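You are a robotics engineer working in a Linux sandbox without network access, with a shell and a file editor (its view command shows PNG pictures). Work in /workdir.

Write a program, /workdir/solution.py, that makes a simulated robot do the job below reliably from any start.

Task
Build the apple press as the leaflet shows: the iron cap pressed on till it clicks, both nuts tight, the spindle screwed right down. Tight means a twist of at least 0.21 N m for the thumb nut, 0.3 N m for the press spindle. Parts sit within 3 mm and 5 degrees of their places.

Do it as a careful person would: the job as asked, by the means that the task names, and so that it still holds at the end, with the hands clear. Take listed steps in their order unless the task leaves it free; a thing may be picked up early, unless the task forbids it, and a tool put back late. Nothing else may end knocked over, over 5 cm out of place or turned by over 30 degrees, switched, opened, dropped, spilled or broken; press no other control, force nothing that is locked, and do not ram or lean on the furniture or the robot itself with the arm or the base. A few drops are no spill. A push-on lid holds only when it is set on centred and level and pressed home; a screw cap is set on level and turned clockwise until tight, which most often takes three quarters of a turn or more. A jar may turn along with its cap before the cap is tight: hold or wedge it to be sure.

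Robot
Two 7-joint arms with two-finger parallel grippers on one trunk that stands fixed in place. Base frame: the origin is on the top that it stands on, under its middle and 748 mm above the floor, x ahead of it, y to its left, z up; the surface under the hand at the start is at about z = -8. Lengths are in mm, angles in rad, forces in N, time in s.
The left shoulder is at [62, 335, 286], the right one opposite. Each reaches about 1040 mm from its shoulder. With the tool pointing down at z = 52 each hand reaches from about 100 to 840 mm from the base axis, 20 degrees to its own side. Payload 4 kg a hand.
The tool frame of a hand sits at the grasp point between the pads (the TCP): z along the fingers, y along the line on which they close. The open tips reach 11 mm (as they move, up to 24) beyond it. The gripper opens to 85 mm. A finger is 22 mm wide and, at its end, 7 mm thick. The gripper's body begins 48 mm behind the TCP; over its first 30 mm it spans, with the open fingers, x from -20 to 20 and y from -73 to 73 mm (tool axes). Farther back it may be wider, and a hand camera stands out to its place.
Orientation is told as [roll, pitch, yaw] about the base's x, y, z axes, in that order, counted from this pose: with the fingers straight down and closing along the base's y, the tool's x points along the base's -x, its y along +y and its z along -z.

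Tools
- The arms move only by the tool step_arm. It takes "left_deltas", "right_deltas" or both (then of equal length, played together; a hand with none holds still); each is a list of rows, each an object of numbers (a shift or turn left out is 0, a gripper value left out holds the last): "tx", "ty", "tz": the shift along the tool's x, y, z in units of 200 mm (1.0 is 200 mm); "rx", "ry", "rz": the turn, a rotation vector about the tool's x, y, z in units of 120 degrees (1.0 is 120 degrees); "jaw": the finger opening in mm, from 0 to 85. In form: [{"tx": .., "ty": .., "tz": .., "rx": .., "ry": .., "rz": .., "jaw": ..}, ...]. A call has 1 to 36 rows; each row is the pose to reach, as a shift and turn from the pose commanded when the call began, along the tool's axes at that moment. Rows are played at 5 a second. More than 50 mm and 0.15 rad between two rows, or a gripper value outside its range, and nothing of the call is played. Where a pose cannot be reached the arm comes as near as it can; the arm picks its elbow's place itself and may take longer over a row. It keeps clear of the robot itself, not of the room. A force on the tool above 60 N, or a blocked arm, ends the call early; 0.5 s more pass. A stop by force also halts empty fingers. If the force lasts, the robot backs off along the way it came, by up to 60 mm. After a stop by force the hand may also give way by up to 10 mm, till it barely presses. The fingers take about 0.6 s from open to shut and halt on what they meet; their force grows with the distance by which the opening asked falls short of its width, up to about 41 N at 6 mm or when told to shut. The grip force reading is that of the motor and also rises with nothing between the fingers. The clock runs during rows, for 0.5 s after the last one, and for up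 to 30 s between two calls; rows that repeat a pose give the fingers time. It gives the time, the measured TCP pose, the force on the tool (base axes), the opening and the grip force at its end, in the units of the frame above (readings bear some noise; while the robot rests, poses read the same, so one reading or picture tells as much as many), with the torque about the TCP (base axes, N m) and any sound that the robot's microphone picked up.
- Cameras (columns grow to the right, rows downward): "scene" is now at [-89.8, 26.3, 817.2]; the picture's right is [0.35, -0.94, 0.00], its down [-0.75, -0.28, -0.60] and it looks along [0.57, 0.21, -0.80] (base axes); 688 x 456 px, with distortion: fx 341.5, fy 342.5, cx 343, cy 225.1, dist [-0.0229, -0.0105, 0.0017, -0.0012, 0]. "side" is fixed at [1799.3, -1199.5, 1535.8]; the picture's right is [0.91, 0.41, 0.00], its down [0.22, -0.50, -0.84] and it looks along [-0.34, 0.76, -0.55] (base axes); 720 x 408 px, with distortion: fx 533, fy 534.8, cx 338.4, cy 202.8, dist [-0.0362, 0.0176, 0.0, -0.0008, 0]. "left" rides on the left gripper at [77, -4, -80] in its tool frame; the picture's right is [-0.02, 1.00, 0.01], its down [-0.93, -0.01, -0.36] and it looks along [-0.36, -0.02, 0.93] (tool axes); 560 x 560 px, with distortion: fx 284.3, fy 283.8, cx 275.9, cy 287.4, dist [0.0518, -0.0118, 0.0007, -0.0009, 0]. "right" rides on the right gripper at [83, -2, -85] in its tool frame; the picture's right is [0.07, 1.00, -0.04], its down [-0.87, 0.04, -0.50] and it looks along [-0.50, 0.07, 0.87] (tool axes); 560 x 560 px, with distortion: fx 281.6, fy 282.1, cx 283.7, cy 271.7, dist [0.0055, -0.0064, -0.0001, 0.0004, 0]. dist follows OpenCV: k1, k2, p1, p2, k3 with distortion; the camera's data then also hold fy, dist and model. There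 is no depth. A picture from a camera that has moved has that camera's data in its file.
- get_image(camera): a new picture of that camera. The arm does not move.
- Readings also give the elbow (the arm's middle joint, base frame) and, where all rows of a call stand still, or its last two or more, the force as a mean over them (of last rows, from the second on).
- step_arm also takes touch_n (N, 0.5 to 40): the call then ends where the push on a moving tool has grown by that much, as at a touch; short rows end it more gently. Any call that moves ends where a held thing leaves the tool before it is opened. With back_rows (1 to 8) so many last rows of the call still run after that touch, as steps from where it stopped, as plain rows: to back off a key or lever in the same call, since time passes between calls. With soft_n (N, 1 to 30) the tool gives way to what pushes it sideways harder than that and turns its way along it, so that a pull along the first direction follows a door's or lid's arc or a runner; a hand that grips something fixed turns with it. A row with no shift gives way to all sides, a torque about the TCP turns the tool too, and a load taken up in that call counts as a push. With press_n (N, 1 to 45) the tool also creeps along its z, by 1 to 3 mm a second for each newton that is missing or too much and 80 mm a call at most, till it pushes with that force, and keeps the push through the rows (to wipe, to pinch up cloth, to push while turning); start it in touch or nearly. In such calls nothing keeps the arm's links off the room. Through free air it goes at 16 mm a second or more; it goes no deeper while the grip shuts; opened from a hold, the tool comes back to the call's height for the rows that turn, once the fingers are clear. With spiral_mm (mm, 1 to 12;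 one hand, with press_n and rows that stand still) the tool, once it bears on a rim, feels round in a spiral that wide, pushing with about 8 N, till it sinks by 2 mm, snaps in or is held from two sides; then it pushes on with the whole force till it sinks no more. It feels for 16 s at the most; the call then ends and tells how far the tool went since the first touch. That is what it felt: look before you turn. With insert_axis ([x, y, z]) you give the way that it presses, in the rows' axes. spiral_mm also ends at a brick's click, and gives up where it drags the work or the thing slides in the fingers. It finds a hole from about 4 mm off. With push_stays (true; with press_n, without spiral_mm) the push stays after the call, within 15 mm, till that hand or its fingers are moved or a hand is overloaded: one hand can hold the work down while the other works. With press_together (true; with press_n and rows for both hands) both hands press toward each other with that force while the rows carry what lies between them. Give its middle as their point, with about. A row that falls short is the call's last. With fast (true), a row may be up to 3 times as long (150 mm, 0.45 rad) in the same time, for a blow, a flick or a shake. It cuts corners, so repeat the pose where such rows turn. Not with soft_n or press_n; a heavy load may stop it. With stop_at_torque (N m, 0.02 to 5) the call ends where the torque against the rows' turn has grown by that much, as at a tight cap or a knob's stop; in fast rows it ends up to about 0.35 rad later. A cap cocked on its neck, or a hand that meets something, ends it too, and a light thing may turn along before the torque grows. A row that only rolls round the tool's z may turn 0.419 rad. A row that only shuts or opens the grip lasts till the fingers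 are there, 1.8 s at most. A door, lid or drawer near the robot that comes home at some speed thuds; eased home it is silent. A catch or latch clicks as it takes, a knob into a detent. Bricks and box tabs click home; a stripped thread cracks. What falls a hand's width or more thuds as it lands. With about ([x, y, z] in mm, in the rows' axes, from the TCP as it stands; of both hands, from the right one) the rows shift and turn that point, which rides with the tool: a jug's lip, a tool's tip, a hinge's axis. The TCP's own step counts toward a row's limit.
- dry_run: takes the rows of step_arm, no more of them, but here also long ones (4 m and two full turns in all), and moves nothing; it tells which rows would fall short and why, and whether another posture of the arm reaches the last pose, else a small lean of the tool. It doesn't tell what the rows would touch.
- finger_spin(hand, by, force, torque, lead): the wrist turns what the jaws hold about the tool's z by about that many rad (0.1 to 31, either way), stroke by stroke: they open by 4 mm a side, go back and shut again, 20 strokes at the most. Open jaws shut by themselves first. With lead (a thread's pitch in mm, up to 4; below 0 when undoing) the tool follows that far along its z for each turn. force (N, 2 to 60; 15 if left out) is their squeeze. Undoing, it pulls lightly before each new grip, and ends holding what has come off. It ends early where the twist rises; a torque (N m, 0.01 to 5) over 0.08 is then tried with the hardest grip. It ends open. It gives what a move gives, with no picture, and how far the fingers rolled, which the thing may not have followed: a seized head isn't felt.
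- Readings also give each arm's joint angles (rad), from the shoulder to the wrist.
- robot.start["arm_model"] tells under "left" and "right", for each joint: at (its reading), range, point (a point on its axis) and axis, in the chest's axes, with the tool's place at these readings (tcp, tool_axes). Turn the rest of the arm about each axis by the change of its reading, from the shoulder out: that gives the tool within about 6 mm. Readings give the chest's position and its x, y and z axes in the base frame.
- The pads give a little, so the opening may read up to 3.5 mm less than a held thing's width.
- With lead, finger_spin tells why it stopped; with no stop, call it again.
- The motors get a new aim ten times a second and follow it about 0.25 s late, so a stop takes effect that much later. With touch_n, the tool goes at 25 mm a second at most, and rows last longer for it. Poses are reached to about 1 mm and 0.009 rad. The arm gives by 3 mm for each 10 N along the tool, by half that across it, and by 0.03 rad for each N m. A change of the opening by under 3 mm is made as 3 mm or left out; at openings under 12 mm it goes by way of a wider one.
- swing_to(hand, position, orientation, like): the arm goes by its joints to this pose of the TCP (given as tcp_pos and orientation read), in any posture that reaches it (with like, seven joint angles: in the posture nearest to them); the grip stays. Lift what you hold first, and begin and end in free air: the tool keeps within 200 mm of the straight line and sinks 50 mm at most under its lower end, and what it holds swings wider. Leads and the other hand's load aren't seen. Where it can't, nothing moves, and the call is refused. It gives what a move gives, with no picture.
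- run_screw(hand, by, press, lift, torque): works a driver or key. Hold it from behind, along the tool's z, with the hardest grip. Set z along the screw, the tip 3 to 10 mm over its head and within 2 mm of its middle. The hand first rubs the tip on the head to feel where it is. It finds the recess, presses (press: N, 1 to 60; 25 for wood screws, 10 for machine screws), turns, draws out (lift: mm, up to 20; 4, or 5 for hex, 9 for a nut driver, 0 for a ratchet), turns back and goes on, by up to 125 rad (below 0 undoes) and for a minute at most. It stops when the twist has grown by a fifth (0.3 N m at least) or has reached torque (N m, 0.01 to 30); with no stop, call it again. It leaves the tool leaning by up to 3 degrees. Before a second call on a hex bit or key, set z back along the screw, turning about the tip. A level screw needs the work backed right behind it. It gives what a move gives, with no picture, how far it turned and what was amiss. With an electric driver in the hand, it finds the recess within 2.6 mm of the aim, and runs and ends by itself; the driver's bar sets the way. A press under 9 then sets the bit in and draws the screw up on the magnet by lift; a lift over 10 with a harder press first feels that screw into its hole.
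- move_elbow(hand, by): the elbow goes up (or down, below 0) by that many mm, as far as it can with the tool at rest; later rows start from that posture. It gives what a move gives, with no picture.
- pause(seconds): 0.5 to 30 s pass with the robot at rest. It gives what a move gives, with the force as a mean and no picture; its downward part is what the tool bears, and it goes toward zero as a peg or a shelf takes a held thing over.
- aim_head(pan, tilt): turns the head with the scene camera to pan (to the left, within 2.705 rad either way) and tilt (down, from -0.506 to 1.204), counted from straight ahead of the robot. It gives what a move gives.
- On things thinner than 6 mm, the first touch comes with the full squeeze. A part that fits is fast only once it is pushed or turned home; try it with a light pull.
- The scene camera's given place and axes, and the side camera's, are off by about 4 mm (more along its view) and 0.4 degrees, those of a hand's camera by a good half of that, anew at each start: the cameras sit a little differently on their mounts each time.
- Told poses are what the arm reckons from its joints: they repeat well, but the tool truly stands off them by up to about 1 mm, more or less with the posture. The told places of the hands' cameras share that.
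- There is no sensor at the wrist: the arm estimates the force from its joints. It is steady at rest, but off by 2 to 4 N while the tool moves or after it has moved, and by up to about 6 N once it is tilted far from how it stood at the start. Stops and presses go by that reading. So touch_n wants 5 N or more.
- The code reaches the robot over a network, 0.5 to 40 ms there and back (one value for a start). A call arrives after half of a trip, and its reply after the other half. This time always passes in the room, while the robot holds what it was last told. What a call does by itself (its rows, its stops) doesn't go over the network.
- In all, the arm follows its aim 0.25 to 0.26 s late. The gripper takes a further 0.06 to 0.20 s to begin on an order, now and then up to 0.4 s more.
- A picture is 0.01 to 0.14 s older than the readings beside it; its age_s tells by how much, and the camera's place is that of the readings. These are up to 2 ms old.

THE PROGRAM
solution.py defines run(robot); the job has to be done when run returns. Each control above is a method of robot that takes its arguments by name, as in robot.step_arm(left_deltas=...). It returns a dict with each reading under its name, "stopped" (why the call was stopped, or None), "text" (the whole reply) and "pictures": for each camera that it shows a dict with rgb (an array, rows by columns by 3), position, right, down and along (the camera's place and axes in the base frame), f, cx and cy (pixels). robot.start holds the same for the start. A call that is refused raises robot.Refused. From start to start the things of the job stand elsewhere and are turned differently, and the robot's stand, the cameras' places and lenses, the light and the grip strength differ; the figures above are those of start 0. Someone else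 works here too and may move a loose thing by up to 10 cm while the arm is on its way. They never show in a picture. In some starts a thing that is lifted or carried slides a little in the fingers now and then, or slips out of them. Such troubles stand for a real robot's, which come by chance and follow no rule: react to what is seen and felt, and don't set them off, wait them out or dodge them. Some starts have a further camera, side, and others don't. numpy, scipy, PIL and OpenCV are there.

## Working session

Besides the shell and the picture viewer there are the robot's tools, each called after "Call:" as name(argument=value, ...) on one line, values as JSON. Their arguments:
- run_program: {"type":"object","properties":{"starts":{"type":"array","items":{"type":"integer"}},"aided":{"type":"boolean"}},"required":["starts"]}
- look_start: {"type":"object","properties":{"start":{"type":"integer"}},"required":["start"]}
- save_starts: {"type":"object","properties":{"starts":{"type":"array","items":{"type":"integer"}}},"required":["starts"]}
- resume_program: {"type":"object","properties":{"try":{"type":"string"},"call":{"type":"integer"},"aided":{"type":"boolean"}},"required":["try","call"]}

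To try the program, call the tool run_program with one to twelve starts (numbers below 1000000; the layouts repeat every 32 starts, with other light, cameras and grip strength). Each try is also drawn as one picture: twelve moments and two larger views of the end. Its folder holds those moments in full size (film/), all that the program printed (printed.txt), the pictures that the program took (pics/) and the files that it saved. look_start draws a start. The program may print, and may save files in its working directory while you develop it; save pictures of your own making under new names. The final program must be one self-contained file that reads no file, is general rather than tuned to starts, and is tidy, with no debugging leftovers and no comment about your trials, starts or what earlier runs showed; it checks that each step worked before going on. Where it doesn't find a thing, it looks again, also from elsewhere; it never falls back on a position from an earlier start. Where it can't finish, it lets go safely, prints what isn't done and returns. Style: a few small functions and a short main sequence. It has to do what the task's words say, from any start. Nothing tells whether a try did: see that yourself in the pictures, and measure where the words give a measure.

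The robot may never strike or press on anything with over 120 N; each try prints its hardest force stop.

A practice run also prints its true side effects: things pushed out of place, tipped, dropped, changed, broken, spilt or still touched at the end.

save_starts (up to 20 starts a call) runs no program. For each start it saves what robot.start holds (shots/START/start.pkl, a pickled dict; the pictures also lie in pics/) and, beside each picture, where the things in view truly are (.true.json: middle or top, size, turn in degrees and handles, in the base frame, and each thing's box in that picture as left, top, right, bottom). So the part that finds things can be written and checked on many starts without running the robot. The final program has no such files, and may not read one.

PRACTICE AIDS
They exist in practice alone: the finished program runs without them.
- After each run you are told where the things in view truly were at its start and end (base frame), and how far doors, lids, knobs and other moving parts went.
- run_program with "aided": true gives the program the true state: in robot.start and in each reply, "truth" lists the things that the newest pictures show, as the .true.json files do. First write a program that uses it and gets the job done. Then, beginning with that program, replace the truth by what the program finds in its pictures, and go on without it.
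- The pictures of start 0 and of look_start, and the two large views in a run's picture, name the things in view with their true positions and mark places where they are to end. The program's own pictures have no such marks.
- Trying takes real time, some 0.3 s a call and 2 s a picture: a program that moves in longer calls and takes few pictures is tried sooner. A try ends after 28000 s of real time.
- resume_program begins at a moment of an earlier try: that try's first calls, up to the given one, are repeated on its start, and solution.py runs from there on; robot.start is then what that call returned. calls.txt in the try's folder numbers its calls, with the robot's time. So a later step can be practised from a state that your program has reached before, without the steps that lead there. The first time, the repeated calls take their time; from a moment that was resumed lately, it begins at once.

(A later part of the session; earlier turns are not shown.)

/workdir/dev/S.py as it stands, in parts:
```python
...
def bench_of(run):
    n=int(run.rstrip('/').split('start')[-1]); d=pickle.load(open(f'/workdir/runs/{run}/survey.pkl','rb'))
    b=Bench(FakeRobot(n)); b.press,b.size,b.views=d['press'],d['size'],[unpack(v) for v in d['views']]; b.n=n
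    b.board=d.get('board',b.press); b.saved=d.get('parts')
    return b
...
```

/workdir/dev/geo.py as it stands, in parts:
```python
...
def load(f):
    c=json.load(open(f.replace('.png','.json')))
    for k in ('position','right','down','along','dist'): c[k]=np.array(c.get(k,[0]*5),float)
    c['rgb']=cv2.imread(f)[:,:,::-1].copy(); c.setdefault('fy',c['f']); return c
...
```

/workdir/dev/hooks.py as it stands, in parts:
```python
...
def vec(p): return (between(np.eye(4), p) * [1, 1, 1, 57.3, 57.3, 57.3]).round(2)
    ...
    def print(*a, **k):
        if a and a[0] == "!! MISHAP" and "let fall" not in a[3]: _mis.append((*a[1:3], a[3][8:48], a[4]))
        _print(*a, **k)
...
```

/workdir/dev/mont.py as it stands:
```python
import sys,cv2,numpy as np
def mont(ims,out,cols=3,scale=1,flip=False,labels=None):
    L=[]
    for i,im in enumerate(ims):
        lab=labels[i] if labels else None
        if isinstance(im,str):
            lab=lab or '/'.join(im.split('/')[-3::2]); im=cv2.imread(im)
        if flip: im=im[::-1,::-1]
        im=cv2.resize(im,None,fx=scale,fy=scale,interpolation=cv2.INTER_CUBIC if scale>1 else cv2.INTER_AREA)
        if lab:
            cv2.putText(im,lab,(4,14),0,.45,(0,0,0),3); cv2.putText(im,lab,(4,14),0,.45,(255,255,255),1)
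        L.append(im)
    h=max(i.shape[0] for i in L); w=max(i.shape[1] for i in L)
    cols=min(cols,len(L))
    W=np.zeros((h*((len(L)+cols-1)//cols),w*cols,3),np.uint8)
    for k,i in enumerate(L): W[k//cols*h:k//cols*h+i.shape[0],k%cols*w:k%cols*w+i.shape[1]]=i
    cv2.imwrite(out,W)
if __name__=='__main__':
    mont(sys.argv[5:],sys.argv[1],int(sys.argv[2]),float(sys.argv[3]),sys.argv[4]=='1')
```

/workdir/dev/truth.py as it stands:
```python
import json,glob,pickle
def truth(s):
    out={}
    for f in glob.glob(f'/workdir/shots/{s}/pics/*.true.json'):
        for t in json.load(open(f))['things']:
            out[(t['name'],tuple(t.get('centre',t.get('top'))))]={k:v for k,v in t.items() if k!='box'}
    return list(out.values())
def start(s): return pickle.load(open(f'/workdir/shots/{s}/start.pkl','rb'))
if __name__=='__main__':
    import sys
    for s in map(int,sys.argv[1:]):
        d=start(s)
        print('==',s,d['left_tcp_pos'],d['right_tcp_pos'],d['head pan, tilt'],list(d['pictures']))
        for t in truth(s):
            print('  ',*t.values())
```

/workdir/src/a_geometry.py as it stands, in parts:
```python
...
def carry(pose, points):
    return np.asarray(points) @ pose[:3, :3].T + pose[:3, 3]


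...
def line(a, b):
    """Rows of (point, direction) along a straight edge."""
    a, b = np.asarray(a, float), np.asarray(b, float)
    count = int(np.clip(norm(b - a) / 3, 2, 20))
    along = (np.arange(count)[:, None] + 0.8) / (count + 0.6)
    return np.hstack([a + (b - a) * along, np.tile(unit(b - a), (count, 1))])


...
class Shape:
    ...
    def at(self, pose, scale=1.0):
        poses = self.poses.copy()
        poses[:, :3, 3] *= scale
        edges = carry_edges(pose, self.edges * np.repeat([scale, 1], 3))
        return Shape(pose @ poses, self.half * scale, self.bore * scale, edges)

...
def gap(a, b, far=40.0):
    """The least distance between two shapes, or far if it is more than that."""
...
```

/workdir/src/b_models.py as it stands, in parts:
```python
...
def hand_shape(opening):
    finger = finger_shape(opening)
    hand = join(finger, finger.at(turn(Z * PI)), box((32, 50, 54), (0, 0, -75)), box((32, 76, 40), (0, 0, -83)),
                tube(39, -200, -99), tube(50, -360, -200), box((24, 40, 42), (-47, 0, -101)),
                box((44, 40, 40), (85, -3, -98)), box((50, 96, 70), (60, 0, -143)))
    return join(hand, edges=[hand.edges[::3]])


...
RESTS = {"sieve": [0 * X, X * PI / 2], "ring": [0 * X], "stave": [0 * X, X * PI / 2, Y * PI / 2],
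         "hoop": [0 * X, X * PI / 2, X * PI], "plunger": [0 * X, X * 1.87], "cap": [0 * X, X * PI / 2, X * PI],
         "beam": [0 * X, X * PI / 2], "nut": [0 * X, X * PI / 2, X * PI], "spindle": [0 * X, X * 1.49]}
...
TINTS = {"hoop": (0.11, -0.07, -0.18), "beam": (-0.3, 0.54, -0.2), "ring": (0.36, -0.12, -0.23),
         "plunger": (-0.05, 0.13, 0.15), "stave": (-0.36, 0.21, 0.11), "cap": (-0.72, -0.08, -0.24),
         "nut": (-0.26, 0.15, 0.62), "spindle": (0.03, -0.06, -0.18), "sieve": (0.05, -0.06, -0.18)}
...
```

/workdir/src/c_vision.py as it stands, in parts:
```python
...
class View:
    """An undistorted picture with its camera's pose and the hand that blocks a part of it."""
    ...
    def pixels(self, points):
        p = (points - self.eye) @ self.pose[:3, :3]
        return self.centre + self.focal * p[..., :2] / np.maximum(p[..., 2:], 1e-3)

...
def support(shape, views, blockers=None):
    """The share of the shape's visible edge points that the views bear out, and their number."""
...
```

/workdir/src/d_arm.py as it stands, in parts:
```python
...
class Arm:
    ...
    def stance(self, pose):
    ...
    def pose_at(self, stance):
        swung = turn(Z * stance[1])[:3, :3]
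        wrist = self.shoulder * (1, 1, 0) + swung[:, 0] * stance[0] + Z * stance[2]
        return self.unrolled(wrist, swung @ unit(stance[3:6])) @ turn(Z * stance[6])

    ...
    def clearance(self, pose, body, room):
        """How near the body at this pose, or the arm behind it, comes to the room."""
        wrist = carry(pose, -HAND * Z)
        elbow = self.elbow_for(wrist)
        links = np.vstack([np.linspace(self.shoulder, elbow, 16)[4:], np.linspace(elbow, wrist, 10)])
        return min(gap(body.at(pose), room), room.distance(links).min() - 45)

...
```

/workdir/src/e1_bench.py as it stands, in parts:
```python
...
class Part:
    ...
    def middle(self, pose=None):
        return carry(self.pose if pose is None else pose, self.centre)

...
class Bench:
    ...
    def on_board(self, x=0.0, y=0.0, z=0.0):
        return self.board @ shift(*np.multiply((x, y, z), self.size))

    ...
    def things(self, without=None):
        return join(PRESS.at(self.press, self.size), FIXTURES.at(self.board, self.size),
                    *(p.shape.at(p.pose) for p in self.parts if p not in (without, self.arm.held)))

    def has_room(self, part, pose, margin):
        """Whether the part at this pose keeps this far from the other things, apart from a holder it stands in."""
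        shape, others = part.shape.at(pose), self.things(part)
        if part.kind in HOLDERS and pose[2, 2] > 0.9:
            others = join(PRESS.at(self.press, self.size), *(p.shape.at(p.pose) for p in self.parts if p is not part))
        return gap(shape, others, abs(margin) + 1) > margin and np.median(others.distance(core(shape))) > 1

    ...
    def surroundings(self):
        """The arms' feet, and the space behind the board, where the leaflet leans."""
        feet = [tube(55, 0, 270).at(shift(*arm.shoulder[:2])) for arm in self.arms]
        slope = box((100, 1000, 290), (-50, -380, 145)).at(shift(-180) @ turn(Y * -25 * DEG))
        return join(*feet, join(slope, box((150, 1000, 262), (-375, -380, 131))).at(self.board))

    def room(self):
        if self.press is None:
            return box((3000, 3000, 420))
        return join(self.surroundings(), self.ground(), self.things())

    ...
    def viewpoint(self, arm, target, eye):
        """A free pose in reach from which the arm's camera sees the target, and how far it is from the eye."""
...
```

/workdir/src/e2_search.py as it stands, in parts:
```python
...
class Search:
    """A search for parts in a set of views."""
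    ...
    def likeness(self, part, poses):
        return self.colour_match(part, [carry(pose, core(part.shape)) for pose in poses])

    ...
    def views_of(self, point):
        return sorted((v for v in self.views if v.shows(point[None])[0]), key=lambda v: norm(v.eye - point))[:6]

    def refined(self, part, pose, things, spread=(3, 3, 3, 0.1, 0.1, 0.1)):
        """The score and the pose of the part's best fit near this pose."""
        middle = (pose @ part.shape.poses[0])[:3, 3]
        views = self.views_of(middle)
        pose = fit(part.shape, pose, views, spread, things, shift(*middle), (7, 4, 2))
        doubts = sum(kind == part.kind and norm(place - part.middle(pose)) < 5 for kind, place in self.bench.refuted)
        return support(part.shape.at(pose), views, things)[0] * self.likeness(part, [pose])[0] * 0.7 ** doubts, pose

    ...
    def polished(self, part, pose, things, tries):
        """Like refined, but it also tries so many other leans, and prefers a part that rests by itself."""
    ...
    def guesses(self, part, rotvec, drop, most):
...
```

View /workdir/view/a.png

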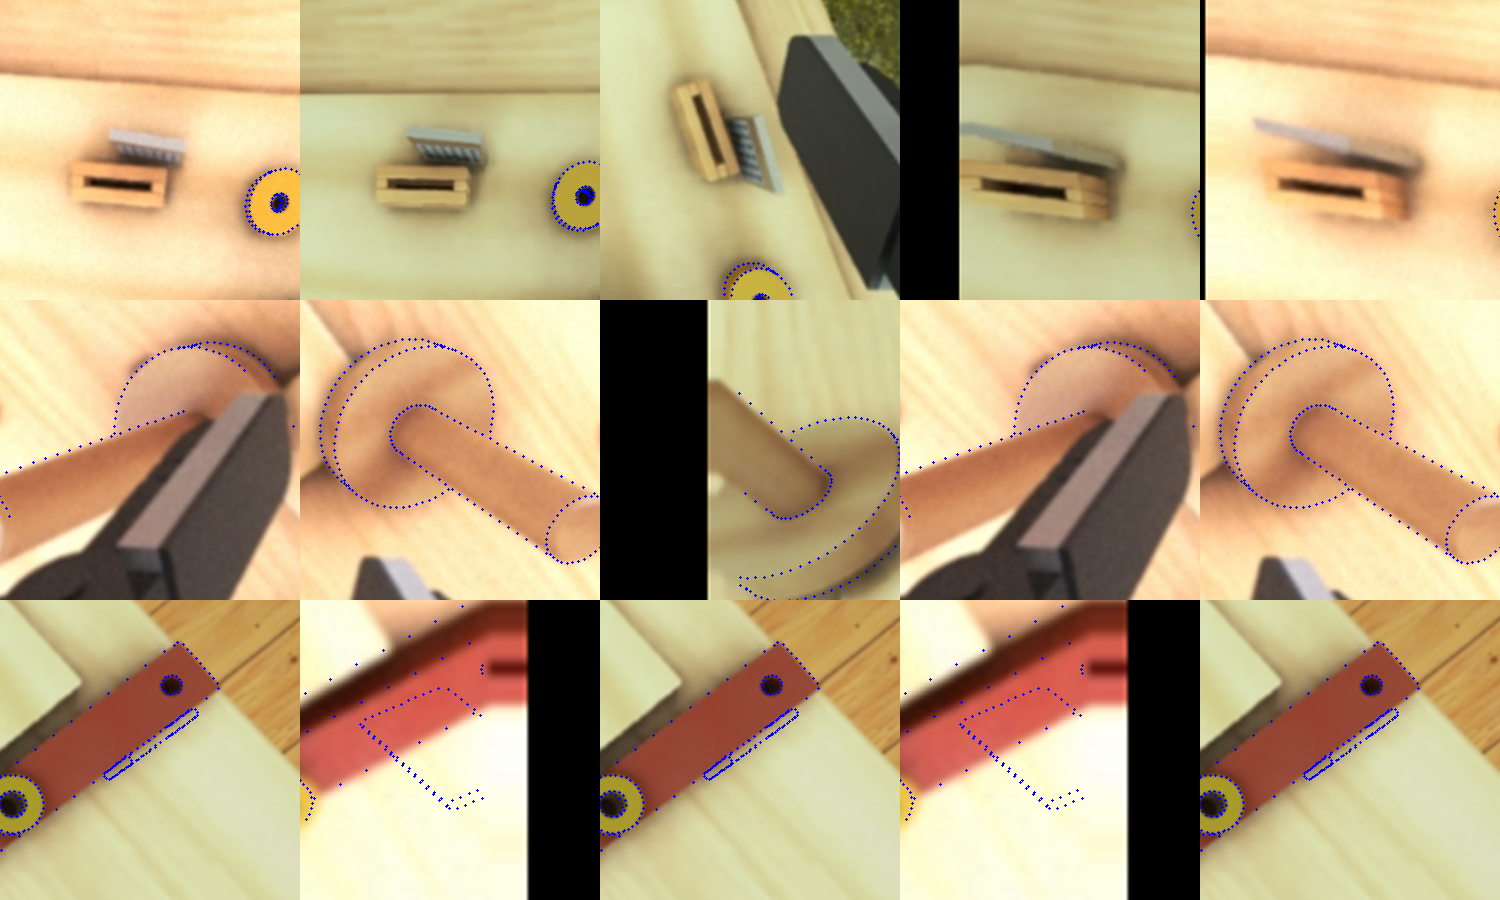

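```bash
cd /workdir/dev && awk '$2>178 && $2<218' ../runs/027_start113/calls.txt | cut -c1-260; grep -a "press \[" ../runs/027_start113/printed.txt; ls ../runs/027_start113/film; cat > t39.py <<'E'
from S import *
from multiprocessing import Pool
cv2.setNumThreads(1)
def one(r):
    b=bench_of(r); P=[Part(p[0],p[1],b.size) for p in b.saved]; S=Search(b,b.views); out=r[4:]
    for kind in ('sieve','spindle','cap','plunger','nut'):
        b.parts=[p for p in P if list(TINTS).index(p.kind)<list(TINTS).index(kind)]
        p=[p for p in P if p.kind==kind][-1]; c=p.middle() if (r[-3:],kind)!=('108','sieve') else np.array([689,235,28])
        G=S.guesses(p,RESTS[kind][int(p.pose[2,2]<0.8)],0,40)
        out+=f" {kind}:{next((k for k,g in enumerate(G) if norm(p.middle(g)-c)<8),None)}"
    t=time.process_time(); S.refined(p,p.pose,b.things())
    return out+f" {time.process_time()-t:.2f}"
for r in Pool(2).imap(one,[r.split('/')[2] for r in sorted(glob.glob('../runs/02[57]*/survey.pkl'))]): print(r,flush=True)
E
python3 t39.py
```

```text
65 178.3 s step_arm
66 179.7 s step_arm
67 180.6 s step_arm
68 181.9 s step_arm
69 189.8 s step_arm
70 191.2 s step_arm
71 194.0 s step_arm
72 194.7 s step_arm
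73 195.8 s step_arm
74 196.6 s step_arm
75 198.3 s step_arm
76 199.0 s step_arm
77 200.3 s step_arm
78 207.9 s swing_to
79 213.0 s step_arm
80 214.7 s step_arm
81 215.4 s step_arm
82 216.1 s step_arm
83 217.4 s step_arm
       press [464.4  186.09   8.34   0.     0.     0.79] 0.992 [ 1.31 -1.11  5.79  0.05 -0.22 -0.01] [ 1.93 -0.52 -0.22 -0.07  0.16 -0.09] (0.81, 5052) (0.85, 3438)
00_0s.png
01_22s.png
02_52s.png
03_65s.png
04_90s.png
05_103s.png
06_124s.png
07_172s.png
08_208s.png
09_231s.png
10_274s.png
11_296s.png
start46 sieve:0 spindle:0 cap:0 plunger:13 nut:0 0.06
start47 sieve:0 spindle:0 cap:0 plunger:0 nut:0 0.06
start48 sieve:0 spindle:0 cap:0 plunger:None nut:0 0.06
start49 sieve:0 spindle:0 cap:0 plunger:0 nut:0 0.06
start50 sieve:0 spindle:0 cap:0 plunger:0 nut:0 0.07
start51 sieve:0 spindle:0 cap:0 plunger:0 nut:1 0.07
start52 sieve:0 spindle:0 cap:0 plunger:11 nut:1 0.06
start53 sieve:0 spindle:0 cap:0 plunger:0 nut:0 0.06
start54 sieve:0 spindle:0 cap:0 plunger:2 nut:1 0.06
start55 sieve:0 spindle:0 cap:0 plunger:2 nut:0 0.06
start56 sieve:0 spindle:0 cap:0 plunger:0 nut:0 0.07
start57 sieve:0 spindle:0 cap:0 plunger:0 nut:0 0.07
start101 sieve:1 spindle:0 cap:0 plunger:2 nut:0 0.06
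start103 sieve:0 spindle:0 cap:0 plunger:2 nut:1 0.07
start104 sieve:0 spindle:0 cap:0 plunger:0 nut:1 0.07
start107 sieve:0 spindle:0 cap:0 plunger:None nut:0 0.06
start108 sieve:0 spindle:0 cap:0 plunger:None nut:0 0.07
start109 sieve:0 spindle:0 cap:0 plunger:None nut:0 0.07
start110 sieve:0 spindle:0 cap:0 plunger:7 nut:1 0.07
start111 sieve:0 spindle:0 cap:0 plunger:0 nut:1 0.07
start112 sieve:0 spindle:0 cap:0 plunger:4 nut:0 0.07
start113 sieve:0 spindle:0 cap:0 plunger:0 nut:1 0.07
start114 sieve:0 spindle:0 cap:0 plunger:0 nut:0 0.07
```

```bash
cd /workdir/dev && cat > t40.py <<'E'
from S import *
b=bench_of('027_start108'); P=[Part(p[0],p[1],b.size) for p in b.saved]; S=Search(b,b.views)
b.parts=[p for p in P if p.kind!='sieve']; p=[p for p in P if p.kind=='sieve'][0]
for g in S.guesses(p,0*X,0,5):
    sc,q=S.refined(p,g,b.things()); print(vec(g),round(sc,2),vec(q),S.likeness(p,[q]),[round(float(support(p.shape.at(q),[v],b.things())[0]),2) for v in S.views_of(p.middle(q))],b.has_room(p,q,-3))
    sc,q=S.polished(p,q,b.things(),12); print('   ',round(sc,2),vec(q))
E
python3 t40.py; python3 - <<'E'
import cv2
from mont import mont
mont([cv2.imread('/workdir/runs/027_start113/film/'+f) for f in ('07_172s.png','08_208s.png')],'/workdir/view/a.png',2)
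E
```

```text
[689.34 234.25   7.78   0.     0.    80.03] 0.42 [690.08 234.47   7.64  -0.83   0.35  78.81] [0.75] [0.53, 0.51, 0.5, 0.6, 0.54, 0.51] True
    0.41 [689.91 234.82   7.77   0.    -0.    79.05]
[723.42 414.68   7.78   0.     0.    90.78] 0.12 [723.28 414.25   9.32   0.63   0.41  98.  ] [0.86] [0.1, 0.21, 0.1, 0.11, 0.13, 0.16] True
    0.09 [718.7  413.33   8.82   7.06   9.92 105.62]
[ 658.87 -284.41   -3.76    0.      0.     -6.01] 0.5 [ 658.66 -287.53   -4.8    -3.67   -3.74   -7.91] [0.88] [0.7, 0.1] True
    0.48 [ 660.26 -287.88   -6.32   -3.94   -5.51   -8.2 ]
[683.06 -26.02   7.78   0.     0.    90.78] 0.16 [679.52 -27.41   6.3    5.68   4.33  84.28] [0.85] [0.16, 0.27, 0.2, 0.05, 0.14, 0.22] True
    0.1 [671.86 -26.86   9.05  16.93  15.25  82.96]
[686.67  36.95   7.78   0.     0.    80.03] 0.13 [688.58  34.61   8.58  -4.55   1.32  83.74] [0.76] [0.23, 0.18, 0.23, 0.1, 0.09, 0.16] True
    0.28 [697.6   42.14   9.71 -21.07 -18.61  83.33]
```

View /workdir/view/a.png

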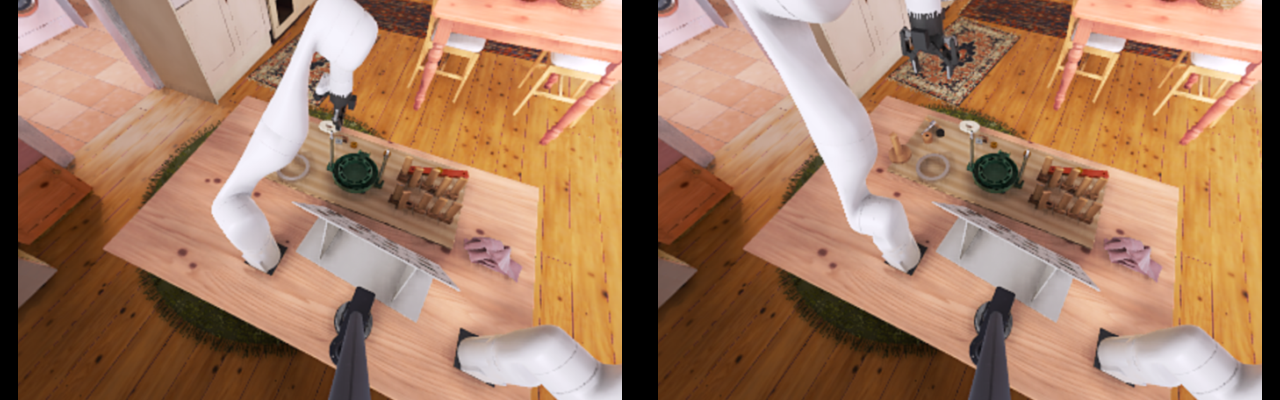

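```bash
cd /workdir/dev && cat > t41.py <<'E'
from S import *
ims=[]
for r in sys.argv[1:]:
    b=bench_of(r); b.parts=[Part(p[0],p[1],b.size) for p in b.saved]
    for f in ('000_scene','000_side'):
        try: d=json.load(open(f'../runs/{r}/pics/{f}.json'))
        except OSError: continue
        d['rgb']=np.array(Image.open(f'../runs/{r}/pics/{f}.png').convert('RGB')); v=View(d)
        im=cv2.resize(np.uint8(v.image.clip(0,255))[:,:,::-1],None,fx=3,fy=3,interpolation=cv2.INTER_CUBIC)
        s=b.surroundings()
        for P,h in list(zip(s.poses,s.half))[2:]:
            C=[np.array(c) for c in itertools.product((1,-1),repeat=3)]
            for p in C:
                for q in C:
                    if (p!=q).sum()==1: cv2.line(im,*[tuple(np.int32(v.pixels(carry(P,c*h))*3+1)) for c in (p,q)],(255,0,0))
        c=np.int32(v.pixels(b.on_board(-150,0,150)[:3,3])*3); ims.append(im[max(c[1]-330,0):c[1]+330,max(c[0]-400,0):c[0]+400])
    arm=b.arms[0]
    for roll in np.arange(-2.5,2.6,1):
        st=arm.stance(arm.pose); st[6]=roll; arm.pose=arm.pose_at(st); arm.opening=arm.jaw=8
        p,_=b.viewpoint(arm,b.on_board(20,110,30)[:3,3],b.on_board(-90,90,300)[:3,3]); print(roll,(inv(b.board)@p)[:3,3],p[:3,2],arm.clearance(p,hand_shape(85),b.room()),gap(hand_shape(85).at(p),b.things()))
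mont(ims,'../view/a.png',2)
E
python3 t41.py 027_start113
```

```text
-2.5 [-33.91 133.26 202.64] [ 0.13 -0.28 -0.95] 5.282971577152963 5.282971577152963
-1.5 [-33.91 133.26 202.64] [ 0.13 -0.28 -0.95] 5.282971577152963 5.282971577152963
-0.5 [-33.91 133.26 202.64] [ 0.13 -0.28 -0.95] 5.282971577152963 5.282971577152963
0.5 [-33.91 133.26 202.64] [ 0.13 -0.28 -0.95] 5.282971577152963 5.282971577152963
1.5 [-33.91 133.26 202.64] [ 0.13 -0.28 -0.95] 5.282971577152963 5.282971577152963
2.5 [-33.91 133.26 202.64] [ 0.13 -0.28 -0.95] 5.282971577152963 5.282971577152963
```

View /workdir/view/a.png

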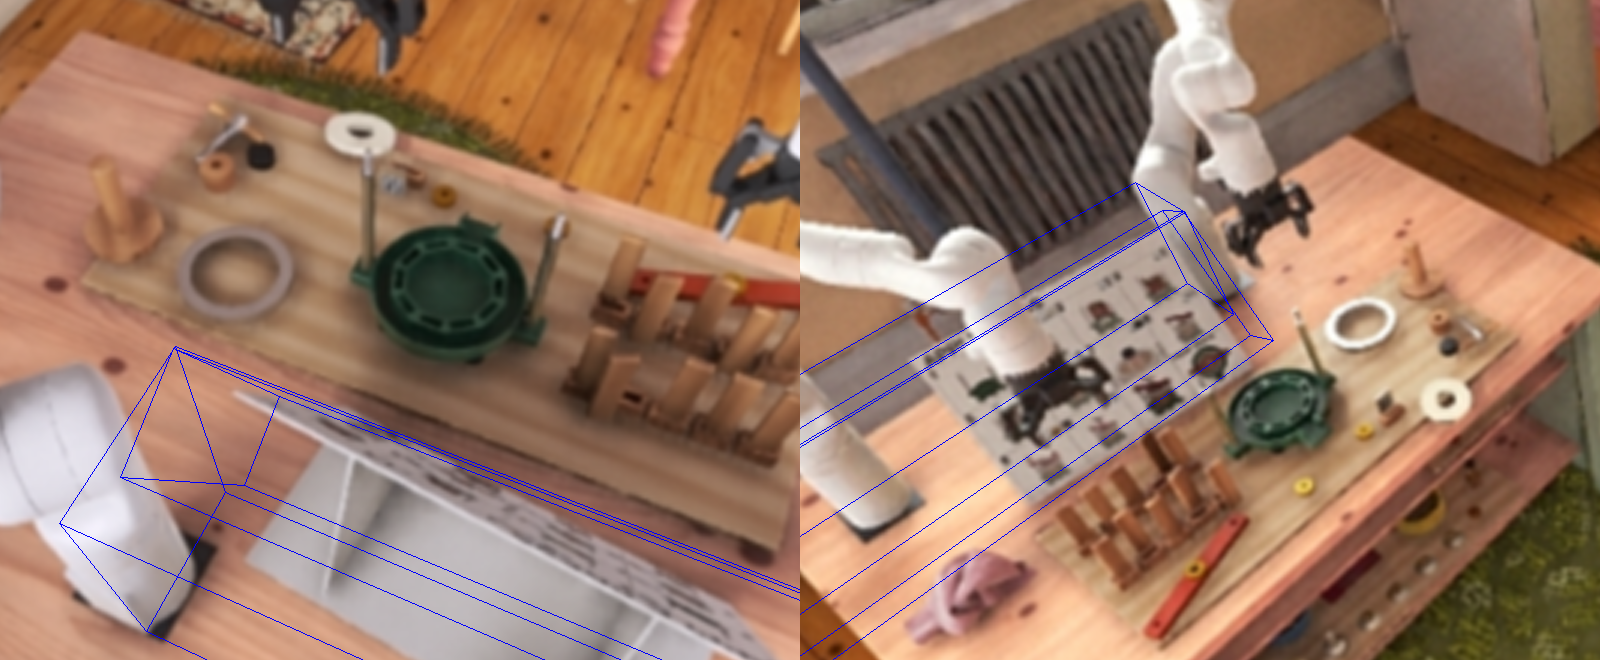

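```bash
cd /workdir && ls src dev && wc -l src/* && cat src/a_geometry.py src/b_models.py
```

```text
dev:
S.py
at.py
crop.py
drops.py
ed.py
geo.py
hooks.py
lg.sh
lib0.py
meas1.py
meas2.py
meas3.py
meas4.py
meas5.py
mkstate.py
mont.py
press.pkl
restore.py
solution_025.py
state.py
stats.py
t1.py
t10.py
t11.py
t12.py
t13.py
t14.py
t15.py
t16.py
t17.py
t18.py
t19.py
t2.py
t20.py
t21.py
t22.py
t23.py
t24.py
t25.py
t26.py
t27.py
t28.py
t29.py
t3.py
t30.py
t31.py
t32.py
t33.py
t34.py
t35.py
t36.py
t37.py
t38.py
t39.py
t4.py
t40.py
t41.py
t5.py
t6.py
t7.py
t8.py
t9.py
tight.py
truth.py
v0.pkl
x1.py
x2.py
x3.py
x4.py
x5.py
x6.py
x7.py
x8.py
x9.py

src:
a_geometry.py
b_models.py
c_vision.py
d_arm.py
e1_bench.py
e1b_fallen.py
e2_search.py
e3_survey.py
f1_planning.py
f2_handling.py
g_main.py
  182 src/a_geometry.py
  162 src/b_models.py
  207 src/c_vision.py
  217 src/d_arm.py
  166 src/e1_bench.py
   97 src/e1b_fallen.py
  130 src/e2_search.py
  108 src/e3_survey.py
  129 src/f1_planning.py
  234 src/f2_handling.py
  108 src/g_main.py
 1740 total
"""Builds the apple press with two arms and their hand cameras.

Every part is a small model of boxes and tubes.  The models' edges are fitted to
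the pictures to find the parts, on the table and in the fingers, and the same
models tell which grips and ways are free.  Lengths are in mm, angles in rad.
"""
import copy
import itertools
import re
from collections import namedtuple
from contextlib import suppress
from functools import lru_cache

import cv2
import numpy as np
from numpy.linalg import inv, norm
from scipy.optimize import linprog
from scipy.spatial.transform import Rotation

X, Y, Z = np.eye(3)
PI = np.pi
DEG = PI / 180


class Failed(Exception):
    """A step did not work."""


# ---------------------------------------------------------------- geometry

def unit(v):
    return v / np.maximum(norm(v, axis=-1, keepdims=True), 1e-9)


def shift(x=0.0, y=0.0, z=0.0):
    pose = np.eye(4)
    pose[:3, 3] = x, y, z
    return pose


def turn(rotvec):
    pose = np.eye(4)
    pose[:3, :3] = cv2.Rodrigues(np.asarray(rotvec, float))[0]
    return pose


def frame(origin, z, x):
    """The pose with this z axis whose x axis is as near to x as it can be."""
    z = unit(np.asarray(z, float))
    y = unit(np.cross(z, x))
    pose = shift(*origin)
    pose[:3, :3] = np.c_[np.cross(y, z), y, z]
    return pose


def carry(pose, points):
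    return np.asarray(points) @ pose[:3, :3].T + pose[:3, 3]


def nudged(pose, step):
    """The pose shifted by step[:3] and turned on the spot by step[3:6]."""
    new = turn(step[3:6]) @ pose
    new[:3, 3] = pose[:3, 3] + step[:3]
    return new


def between(a, b):
    """The step that nudges pose a into pose b."""
    return np.r_[b[:3, 3] - a[:3, 3], Rotation.from_matrix(b[:3, :3] @ a[:3, :3].T).as_rotvec()]


def line(a, b):
    """Rows of (point, direction) along a straight edge."""
    a, b = np.asarray(a, float), np.asarray(b, float)
    count = int(np.clip(norm(b - a) / 3, 2, 20))
    along = (np.arange(count)[:, None] + 0.8) / (count + 0.6)
    return np.hstack([a + (b - a) * along, np.tile(unit(b - a), (count, 1))])


def loop(corners):
    return np.vstack([line(a, b) for a, b in zip(corners, np.roll(corners, 1, 0))])


def oblong(x, y, z):
    return np.array([(x, y, z), (-x, y, z), (-x, -y, z), (x, -y, z)])


def circle(radius, z):
    a = np.linspace(0, 2 * PI, int(np.clip(2.5 * radius, 16, 72)), endpoint=False)
    return np.c_[radius * np.cos(a), radius * np.sin(a), z + 0 * a, -np.sin(a), np.cos(a), 0 * a]


def carry_edges(pose, edges):
    return np.hstack([carry(pose, edges[:, :3]), edges[:, 3:] @ pose[:3, :3].T])


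class Shape:
    """Boxes and tubes (pose, half sizes, bore; a box has a bore below 0) with their sharp edges."""

    def __init__(self, poses, half, bore, edges):
        self.poses, self.half, self.bore, self.edges = map(np.asarray, (poses, half, bore, edges))

    def at(self, pose, scale=1.0):
        poses = self.poses.copy()
        poses[:, :3, 3] *= scale
        edges = carry_edges(pose, self.edges * np.repeat([scale, 1], 3))
        return Shape(pose @ poses, self.half * scale, self.bore * scale, edges)

    def local(self, points):
        return (np.atleast_2d(points) - self.poses[:, None, :3, 3]) @ self.poses[:, :3, :3]

    def outline(self, eye):
        """The sharp edges, and the flanks of the tubes as they show from the eye."""
        edges = [self.edges]
        for pose, half, bore, (seen,) in zip(self.poses, self.half, self.bore, self.local(eye)):
            if bore >= 0 and norm(seen[:2]) > 1.2 * half[0]:
                for side in (-1, 1):
                    a = np.arctan2(seen[1], seen[0]) + side * np.arccos(half[0] / norm(seen[:2]))
                    flank = half * (np.cos(a), np.sin(a), 1)
                    edges.append(line(*carry(pose, [flank * (1, 1, -1), flank])))
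        return np.vstack(edges)

    def hides(self, points, eye):
        """Which of the points the eye cannot see for this shape."""
        p = self.local(points)
        d = self.local(eye) - p + 1e-7
        half, bore = self.half[:, None] - 0.25, self.bore[:, None]
        ends = (-half - p) / d, (half - p) / d
        enter, leave = np.minimum(*ends).max(2).clip(0), np.maximum(*ends).min(2).clip(None, 1)
        a, b, c = ((u[..., :2] * v[..., :2]).sum(2) for u, v in ((d, d), (p, d), (p, p)))
        outer, inner = (np.sqrt(np.maximum(b * b - a * (c - r * r), 0)) for r in (half[..., 0], bore + 0.25))
        enter = np.where(bore < 0, enter, np.maximum(enter, (-b - outer) / a))
        leave = np.where(bore < 0, leave, np.minimum(leave, (-b + outer) / a))
        in_bore = (bore > 0) & (enter > (-b - inner) / a) & (leave < (-b + inner) / a)
        return ((enter < leave) & ~in_bore).any(0)

    def distance(self, points):
        """How far each point is from the shape; below 0 inside it."""
        p = np.abs(self.local(points))
        out = p - self.half[:, None]
        tubes = self.bore >= 0
        radius, bore = np.hypot(p[tubes, :, 0], p[tubes, :, 1]), self.bore[tubes, None]
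        out[tubes, :, 0] = radius - self.half[tubes, :1]
        out[tubes, :, 1] = np.where(bore > 0, bore - radius, -np.inf)
        return (norm(out.clip(0), axis=2) + out.max(2).clip(None, 0)).min(0)


def join(*shapes, edges=None):
    poses, half, bore, own = (np.concatenate([getattr(s, name) for s in shapes])
                              for name in ("poses", "half", "bore", "edges"))
    return Shape(poses, half, bore, own if edges is None else np.vstack(edges))


def box(size, middle=(0, 0, 0)):
    x, y, z = half = np.divide(size, 2)
    top, foot = oblong(x, y, z), oblong(x, y, -z)
    edges = np.vstack([loop(top), loop(foot), *map(line, top, foot)])
    return Shape([np.eye(4)], [half], [-1.0], edges).at(shift(*middle))


def tube(radius, low, high, bore=0.0):
    z = (high - low) / 2
    edges = np.vstack([circle(r, end) for r in (radius, bore) if r for end in (z, -z)])
    return Shape([np.eye(4)], [(radius, radius, z)], [bore], edges).at(shift(z=low + z))


def gap(a, b, far=40.0):
    """The least distance between two shapes, or far if it is more than that."""
    least = far
    for solid, other in ((a, b), (b, a)):
        points = other.edges[:, :3]
        middle, extent = solid.poses[:, :3, 3], (np.abs(solid.poses[:, :3, :3]) @ solid.half[..., None])[..., 0]
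        low, high = middle - extent - far, middle + extent + far
        points = points[((points > low.min(0)) & (points < high.max(0))).all(1)]
        if len(points):
            near = ((low < points.max(0)) & (high > points.min(0))).all(1)
            if near.any():
                part = Shape(solid.poses[near], solid.half[near], solid.bore[near], ())
                least = min(least, part.distance(points).min())
    return least


# ---------------------------------------------------------------- models
# The press's frame lies on the board under its middle: x to the spout, the posts along y.
# All measures are at size 1; the kit's true size is measured on the press.

FLOOR, RIM, SOCKET, GROOVE = 28, 48, 54, 88
POST, SHOULDER, STUD_TOP = 96, 174, 202
BOARD_THICKNESS = 12


def press_shape():
    corners = (np.arange(10) + 0.5) * PI / 5
    decagon = np.c_[np.cos(corners), np.sin(corners), 0 * corners] / np.cos(PI / 10)
    socket = loop(oblong(4.75, 13.25, RIM) + SOCKET * X)
    bowl = np.vstack([circle(85.9, 44), circle(82.8, 44)])
    posts = [tube(*size).at(shift(y=y)) for y in (POST, -POST)
             for size in ((7, 30, SHOULDER), (4, SHOULDER, STUD_TOP))]
    guides = [box((17.5, 8.8, 26), (86.8, y, RIM - 13)) for y in (17.3, -17.3)]
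    edges = [loop(decagon * r + RIM * Z) for r in (45.9, 62.1)]
    edges += [carry_edges(turn(Z * k * PI / 5), socket) for k in range(10)]
    edges += [bowl[bowl[:, 0] < 79], *(p.edges for p in posts), *(g.edges[g.edges[:, 2] > RIM - 1] for g in guides)]
    return join(tube(86, 22, 44, 82.8), tube(83, 22, FLOOR), tube(62, FLOOR, RIM, 47), *posts, *guides,
                box((30, 226, 16), (0, 0, 22)), box((30, 40, 12), (95, 0, 28)), edges=edges)


def stave_shape():
    body, core = box((25.8, 9, 111), (0, 0, 57.5)), box((21.8, 5, 115), (0, 0, 57.5))
    return join(body, core, edges=[body.edges, *(loop(oblong(10.9, 2.5, z)) for z in (0, 115))])


def beam_shape():
    bar, bush = box((225, 29.6, 14), (0, 0, 7)), tube(14, 14, 22, 6.2)
    holes = [carry_edges(shift(x=x), circle(4.5, z)) for x in (POST, -POST) for z in (0, 14)]
    return join(bar, bush, edges=[bar.edges, bush.edges, *holes])


def spindle_shape():
    handle = tube(6.15, -43.2, 43.2).at(shift(z=76.2) @ turn(Y * PI / 2))
    return join(tube(10.8, 64, 85.5), tube(5.6, 0, 64), handle)


def tip_reach(opening):
    """How far the finger tips stand beyond the TCP."""
    return np.sqrt(57.15 ** 2 - (opening / 2 - 5.5) ** 2) - 32.8


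def finger_shape(opening):
    y, z = opening / 2, tip_reach(opening)

    def link(a, b, width, thickness):
        a, b = np.r_[0, a], np.r_[0, b]
        return box((width, thickness, norm(b - a) + 10)).at(frame((a + b) / 2, b - a, X))

    return join(box((22, 6.8, 37.5), (0, y + 3.4, z - 18.75)), box((16, 6, 36), (0, y + 9.6, z - 23.5)),
                link((y + 7, z - 45), (y + 26, z - 51), 27, 12), link((y + 7, z - 47), (13, -80), 39, 12),
                link((y + 26, z - 49), (55 + y / 8, -60 - y * 0.65), 27, 13))


@lru_cache(maxsize=200)
def hand_shape(opening):
    finger = finger_shape(opening)
    hand = join(finger, finger.at(turn(Z * PI)), box((32, 50, 54), (0, 0, -75)), box((32, 76, 40), (0, 0, -83)),
                tube(39, -200, -99), tube(50, -360, -200), box((24, 40, 42), (-47, 0, -101)),
                box((44, 40, 40), (85, -3, -98)), box((50, 96, 70), (60, 0, -143)))
    return join(hand, edges=[hand.edges[::3]])


PRESS = press_shape()
BOARD = box((338, 792, BOARD_THICKNESS), (34, 2, -BOARD_THICKNESS / 2))
TABLE = box((3000, 3000, 40), (0, 0, -BOARD_THICKNESS - 20))
HOLDERS = {
    "sieve": [box((16, 46, 16), (160, 115, 8))],
    "stave": [box((23, 40, 18), (x, -171.5 - 46 * k, 9)) for k in range(5) for x in (65, -40)],
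    "spindle": [tube(20, 0, 30, 6.7).at(shift(65, 325))],
}
FIXTURES = join(*itertools.chain(*HOLDERS.values()))
SHAPES = {
    "sieve": box((33, 4, 44), (0, 0, 22)),
    "ring": tube(45, 0, 8.8, 17.8),
    "stave": stave_shape(),
    "hoop": join(tube(65.5, 0, 17, 62), tube(65, 14, 17, 50.8),
                 edges=[circle(65.5, 0), circle(65.5, 17), circle(50.8, 17), circle(50.8, 14)]),
    "plunger": join(tube(45, 0, 16), tube(14, 16, 116)),
    "cap": tube(17.9, 0, 14.6),
    "beam": beam_shape(),
    "nut": join(tube(14.7, 4, 14, 4), tube(9, 0, 4, 4)),
    "spindle": spindle_shape(),
}
COUNTS = {"stave": 10, "nut": 2}
OBLONG = ("sieve", "stave", "beam", "spindle")
REVERSIBLE = ("stave", "ring")

# The edges that tell a part's foot from its top; on the sieve, the sides of its lowest holes.
FOOT_MARKS = {"cap": [circle(14, 0)], "hoop": [circle(62, 0)], "nut": [circle(9, 0)],
              "sieve": [line((x, y, 6), (x, y, 7)) for x in np.linspace(-13.2, 13.2, 12) for y in (2, -2)]}

# A thread's pitch, how far the part goes down on it, its tight twist, and the turn after which the part grips alike.
Thread = namedtuple("Thread", "pitch length tight period")
THREADS = {"nut": Thread(1.25, 8, 0.21, PI / 6), "spindle": Thread(5, 22, 0.3, PI)}

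# How a part can rest, as turns from the way it stands in the press.
RESTS = {"sieve": [0 * X, X * PI / 2], "ring": [0 * X], "stave": [0 * X, X * PI / 2, Y * PI / 2],
         "hoop": [0 * X, X * PI / 2, X * PI], "plunger": [0 * X, X * 1.87], "cap": [0 * X, X * PI / 2, X * PI],
         "beam": [0 * X, X * PI / 2], "nut": [0 * X, X * PI / 2, X * PI], "spindle": [0 * X, X * 1.49]}

# Brightness, redness and yellowness beside the board's, in the order in which the parts are looked for.
TINTS = {"hoop": (0.11, -0.07, -0.18), "beam": (-0.3, 0.54, -0.2), "ring": (0.36, -0.12, -0.23),
         "plunger": (-0.05, 0.13, 0.15), "stave": (-0.36, 0.21, 0.11), "cap": (-0.72, -0.08, -0.24),
         "nut": (-0.26, 0.15, 0.62), "spindle": (0.03, -0.06, -0.18), "sieve": (0.05, -0.06, -0.18)}

ROUND, FACES, EDGES = np.arange(20) * PI / 10, (0, PI), (PI / 2, -PI / 2)


def round_axis(height, headings, radius=0):
    return [turn(Z * heading) @ shift(0, radius, height) for heading in headings]


# Where a part can be pinched: the places, with y across the fingers, the width there,
# how far the tips must at least reach beyond the place, and how awkward the pinch is.
PINCHES = {
    "sieve": [(round_axis(40, FACES), 4, 5, 0), (round_axis(36, EDGES), 33, -10, 2),
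              (round_axis(27, EDGES), 33, -10, 2.3), (round_axis(10, EDGES), 33, 0, 4),
              ([shift(z=22) @ turn(X * side) for side in EDGES], 44, 0, 5)],
    "ring": [(round_axis(12.5, ROUND), 0, 8, 0), (round_axis(5, ROUND, 29.5), 31, 0, 1)],
    "stave": [(round_axis(105, FACES), 9, 0, 0), (round_axis(102, EDGES), 25.8, -7, 2),
              *((round_axis(z, FACES), 9, 0, 5 - z / 30) for z in (85, 70, 55)),
              *((round_axis(z, EDGES), 25.8, -7, 5 - z / 30) for z in (85, 70, 55))],
    "hoop": [(round_axis(17, ROUND, 57.5), 16, 5, 0)],
    "plunger": [(round_axis(102, ROUND), 28, 5, 0), (round_axis(70, ROUND), 28, 5, 1)],
    "cap": [(round_axis(12.5, ROUND), 35.8, 3, 0), (round_axis(7.3, ROUND), 35.8, 0, 2)],
    "beam": [(round_axis(12.5, FACES), 29.6, 3, 0),
             ([turn(Z * side) @ shift(x, 0, 10.5) for x in (25, -25) for side in FACES], 29.6, 3, 3),
             ([shift(x, 0, 7) @ turn(X * side) for x in (30, -30) for side in EDGES], 14, 5, 3)],
    "nut": [(round_axis(13.5, ROUND), 29, 5, 0), (round_axis(7, ROUND), 29, 0, 2)],
    "spindle": [(round_axis(78, FACES), 21.8, 5, 0),
                (round_axis(50, np.add.outer(EDGES, (0, 0.1, -0.1, 0.35, -0.35)).ravel()), 11.5, 4, 1),
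                ([shift(x, 0, 76.2) @ turn(X * (side + lean))
                  for x in (25, -25) for side in EDGES for lean in (0.08, -0.08)], 11.5, 4, 3)],
}
Grip = namedtuple("Grip", "pose width free shut cost")


def depths(tilt):
    """How far the tips may reach beyond the place; fingers that come aslant may take a flat thing by their corners."""
    sine, cosine = abs(np.sin(tilt)), abs(np.cos(tilt))
    return 10, 8, 7, 6, 5, 4, 3, 1.2, *((corner - 11 * cosine) / sine for corner in (3, 1.2) if 0.7 < sine < 0.99)


@lru_cache(maxsize=None)
def grips(kind, size):
    """The ways to hold a part.  A pinch of width 0 spreads the fingers in a hole instead."""
    found = []
    for places, width, bite, cost in PINCHES[kind]:
        width *= size
        tilts = np.r_[-165:181:15, -85, 85] * DEG if width else [0]
        openings = (width, width + 17, 0) if width else (0, 0, 19)
        for place, tilt in itertools.product(places, tilts):
            pose = shift(*place[:3, 3] * (size - 1)) @ place @ turn(X * PI) @ turn(Y * tilt)
            found += [Grip(pose @ shift(z=depth - tip_reach(width)), *openings, cost + (10 - depth) / 3)
                      for depth in depths(tilt) if depth >= bite]
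    return found
```

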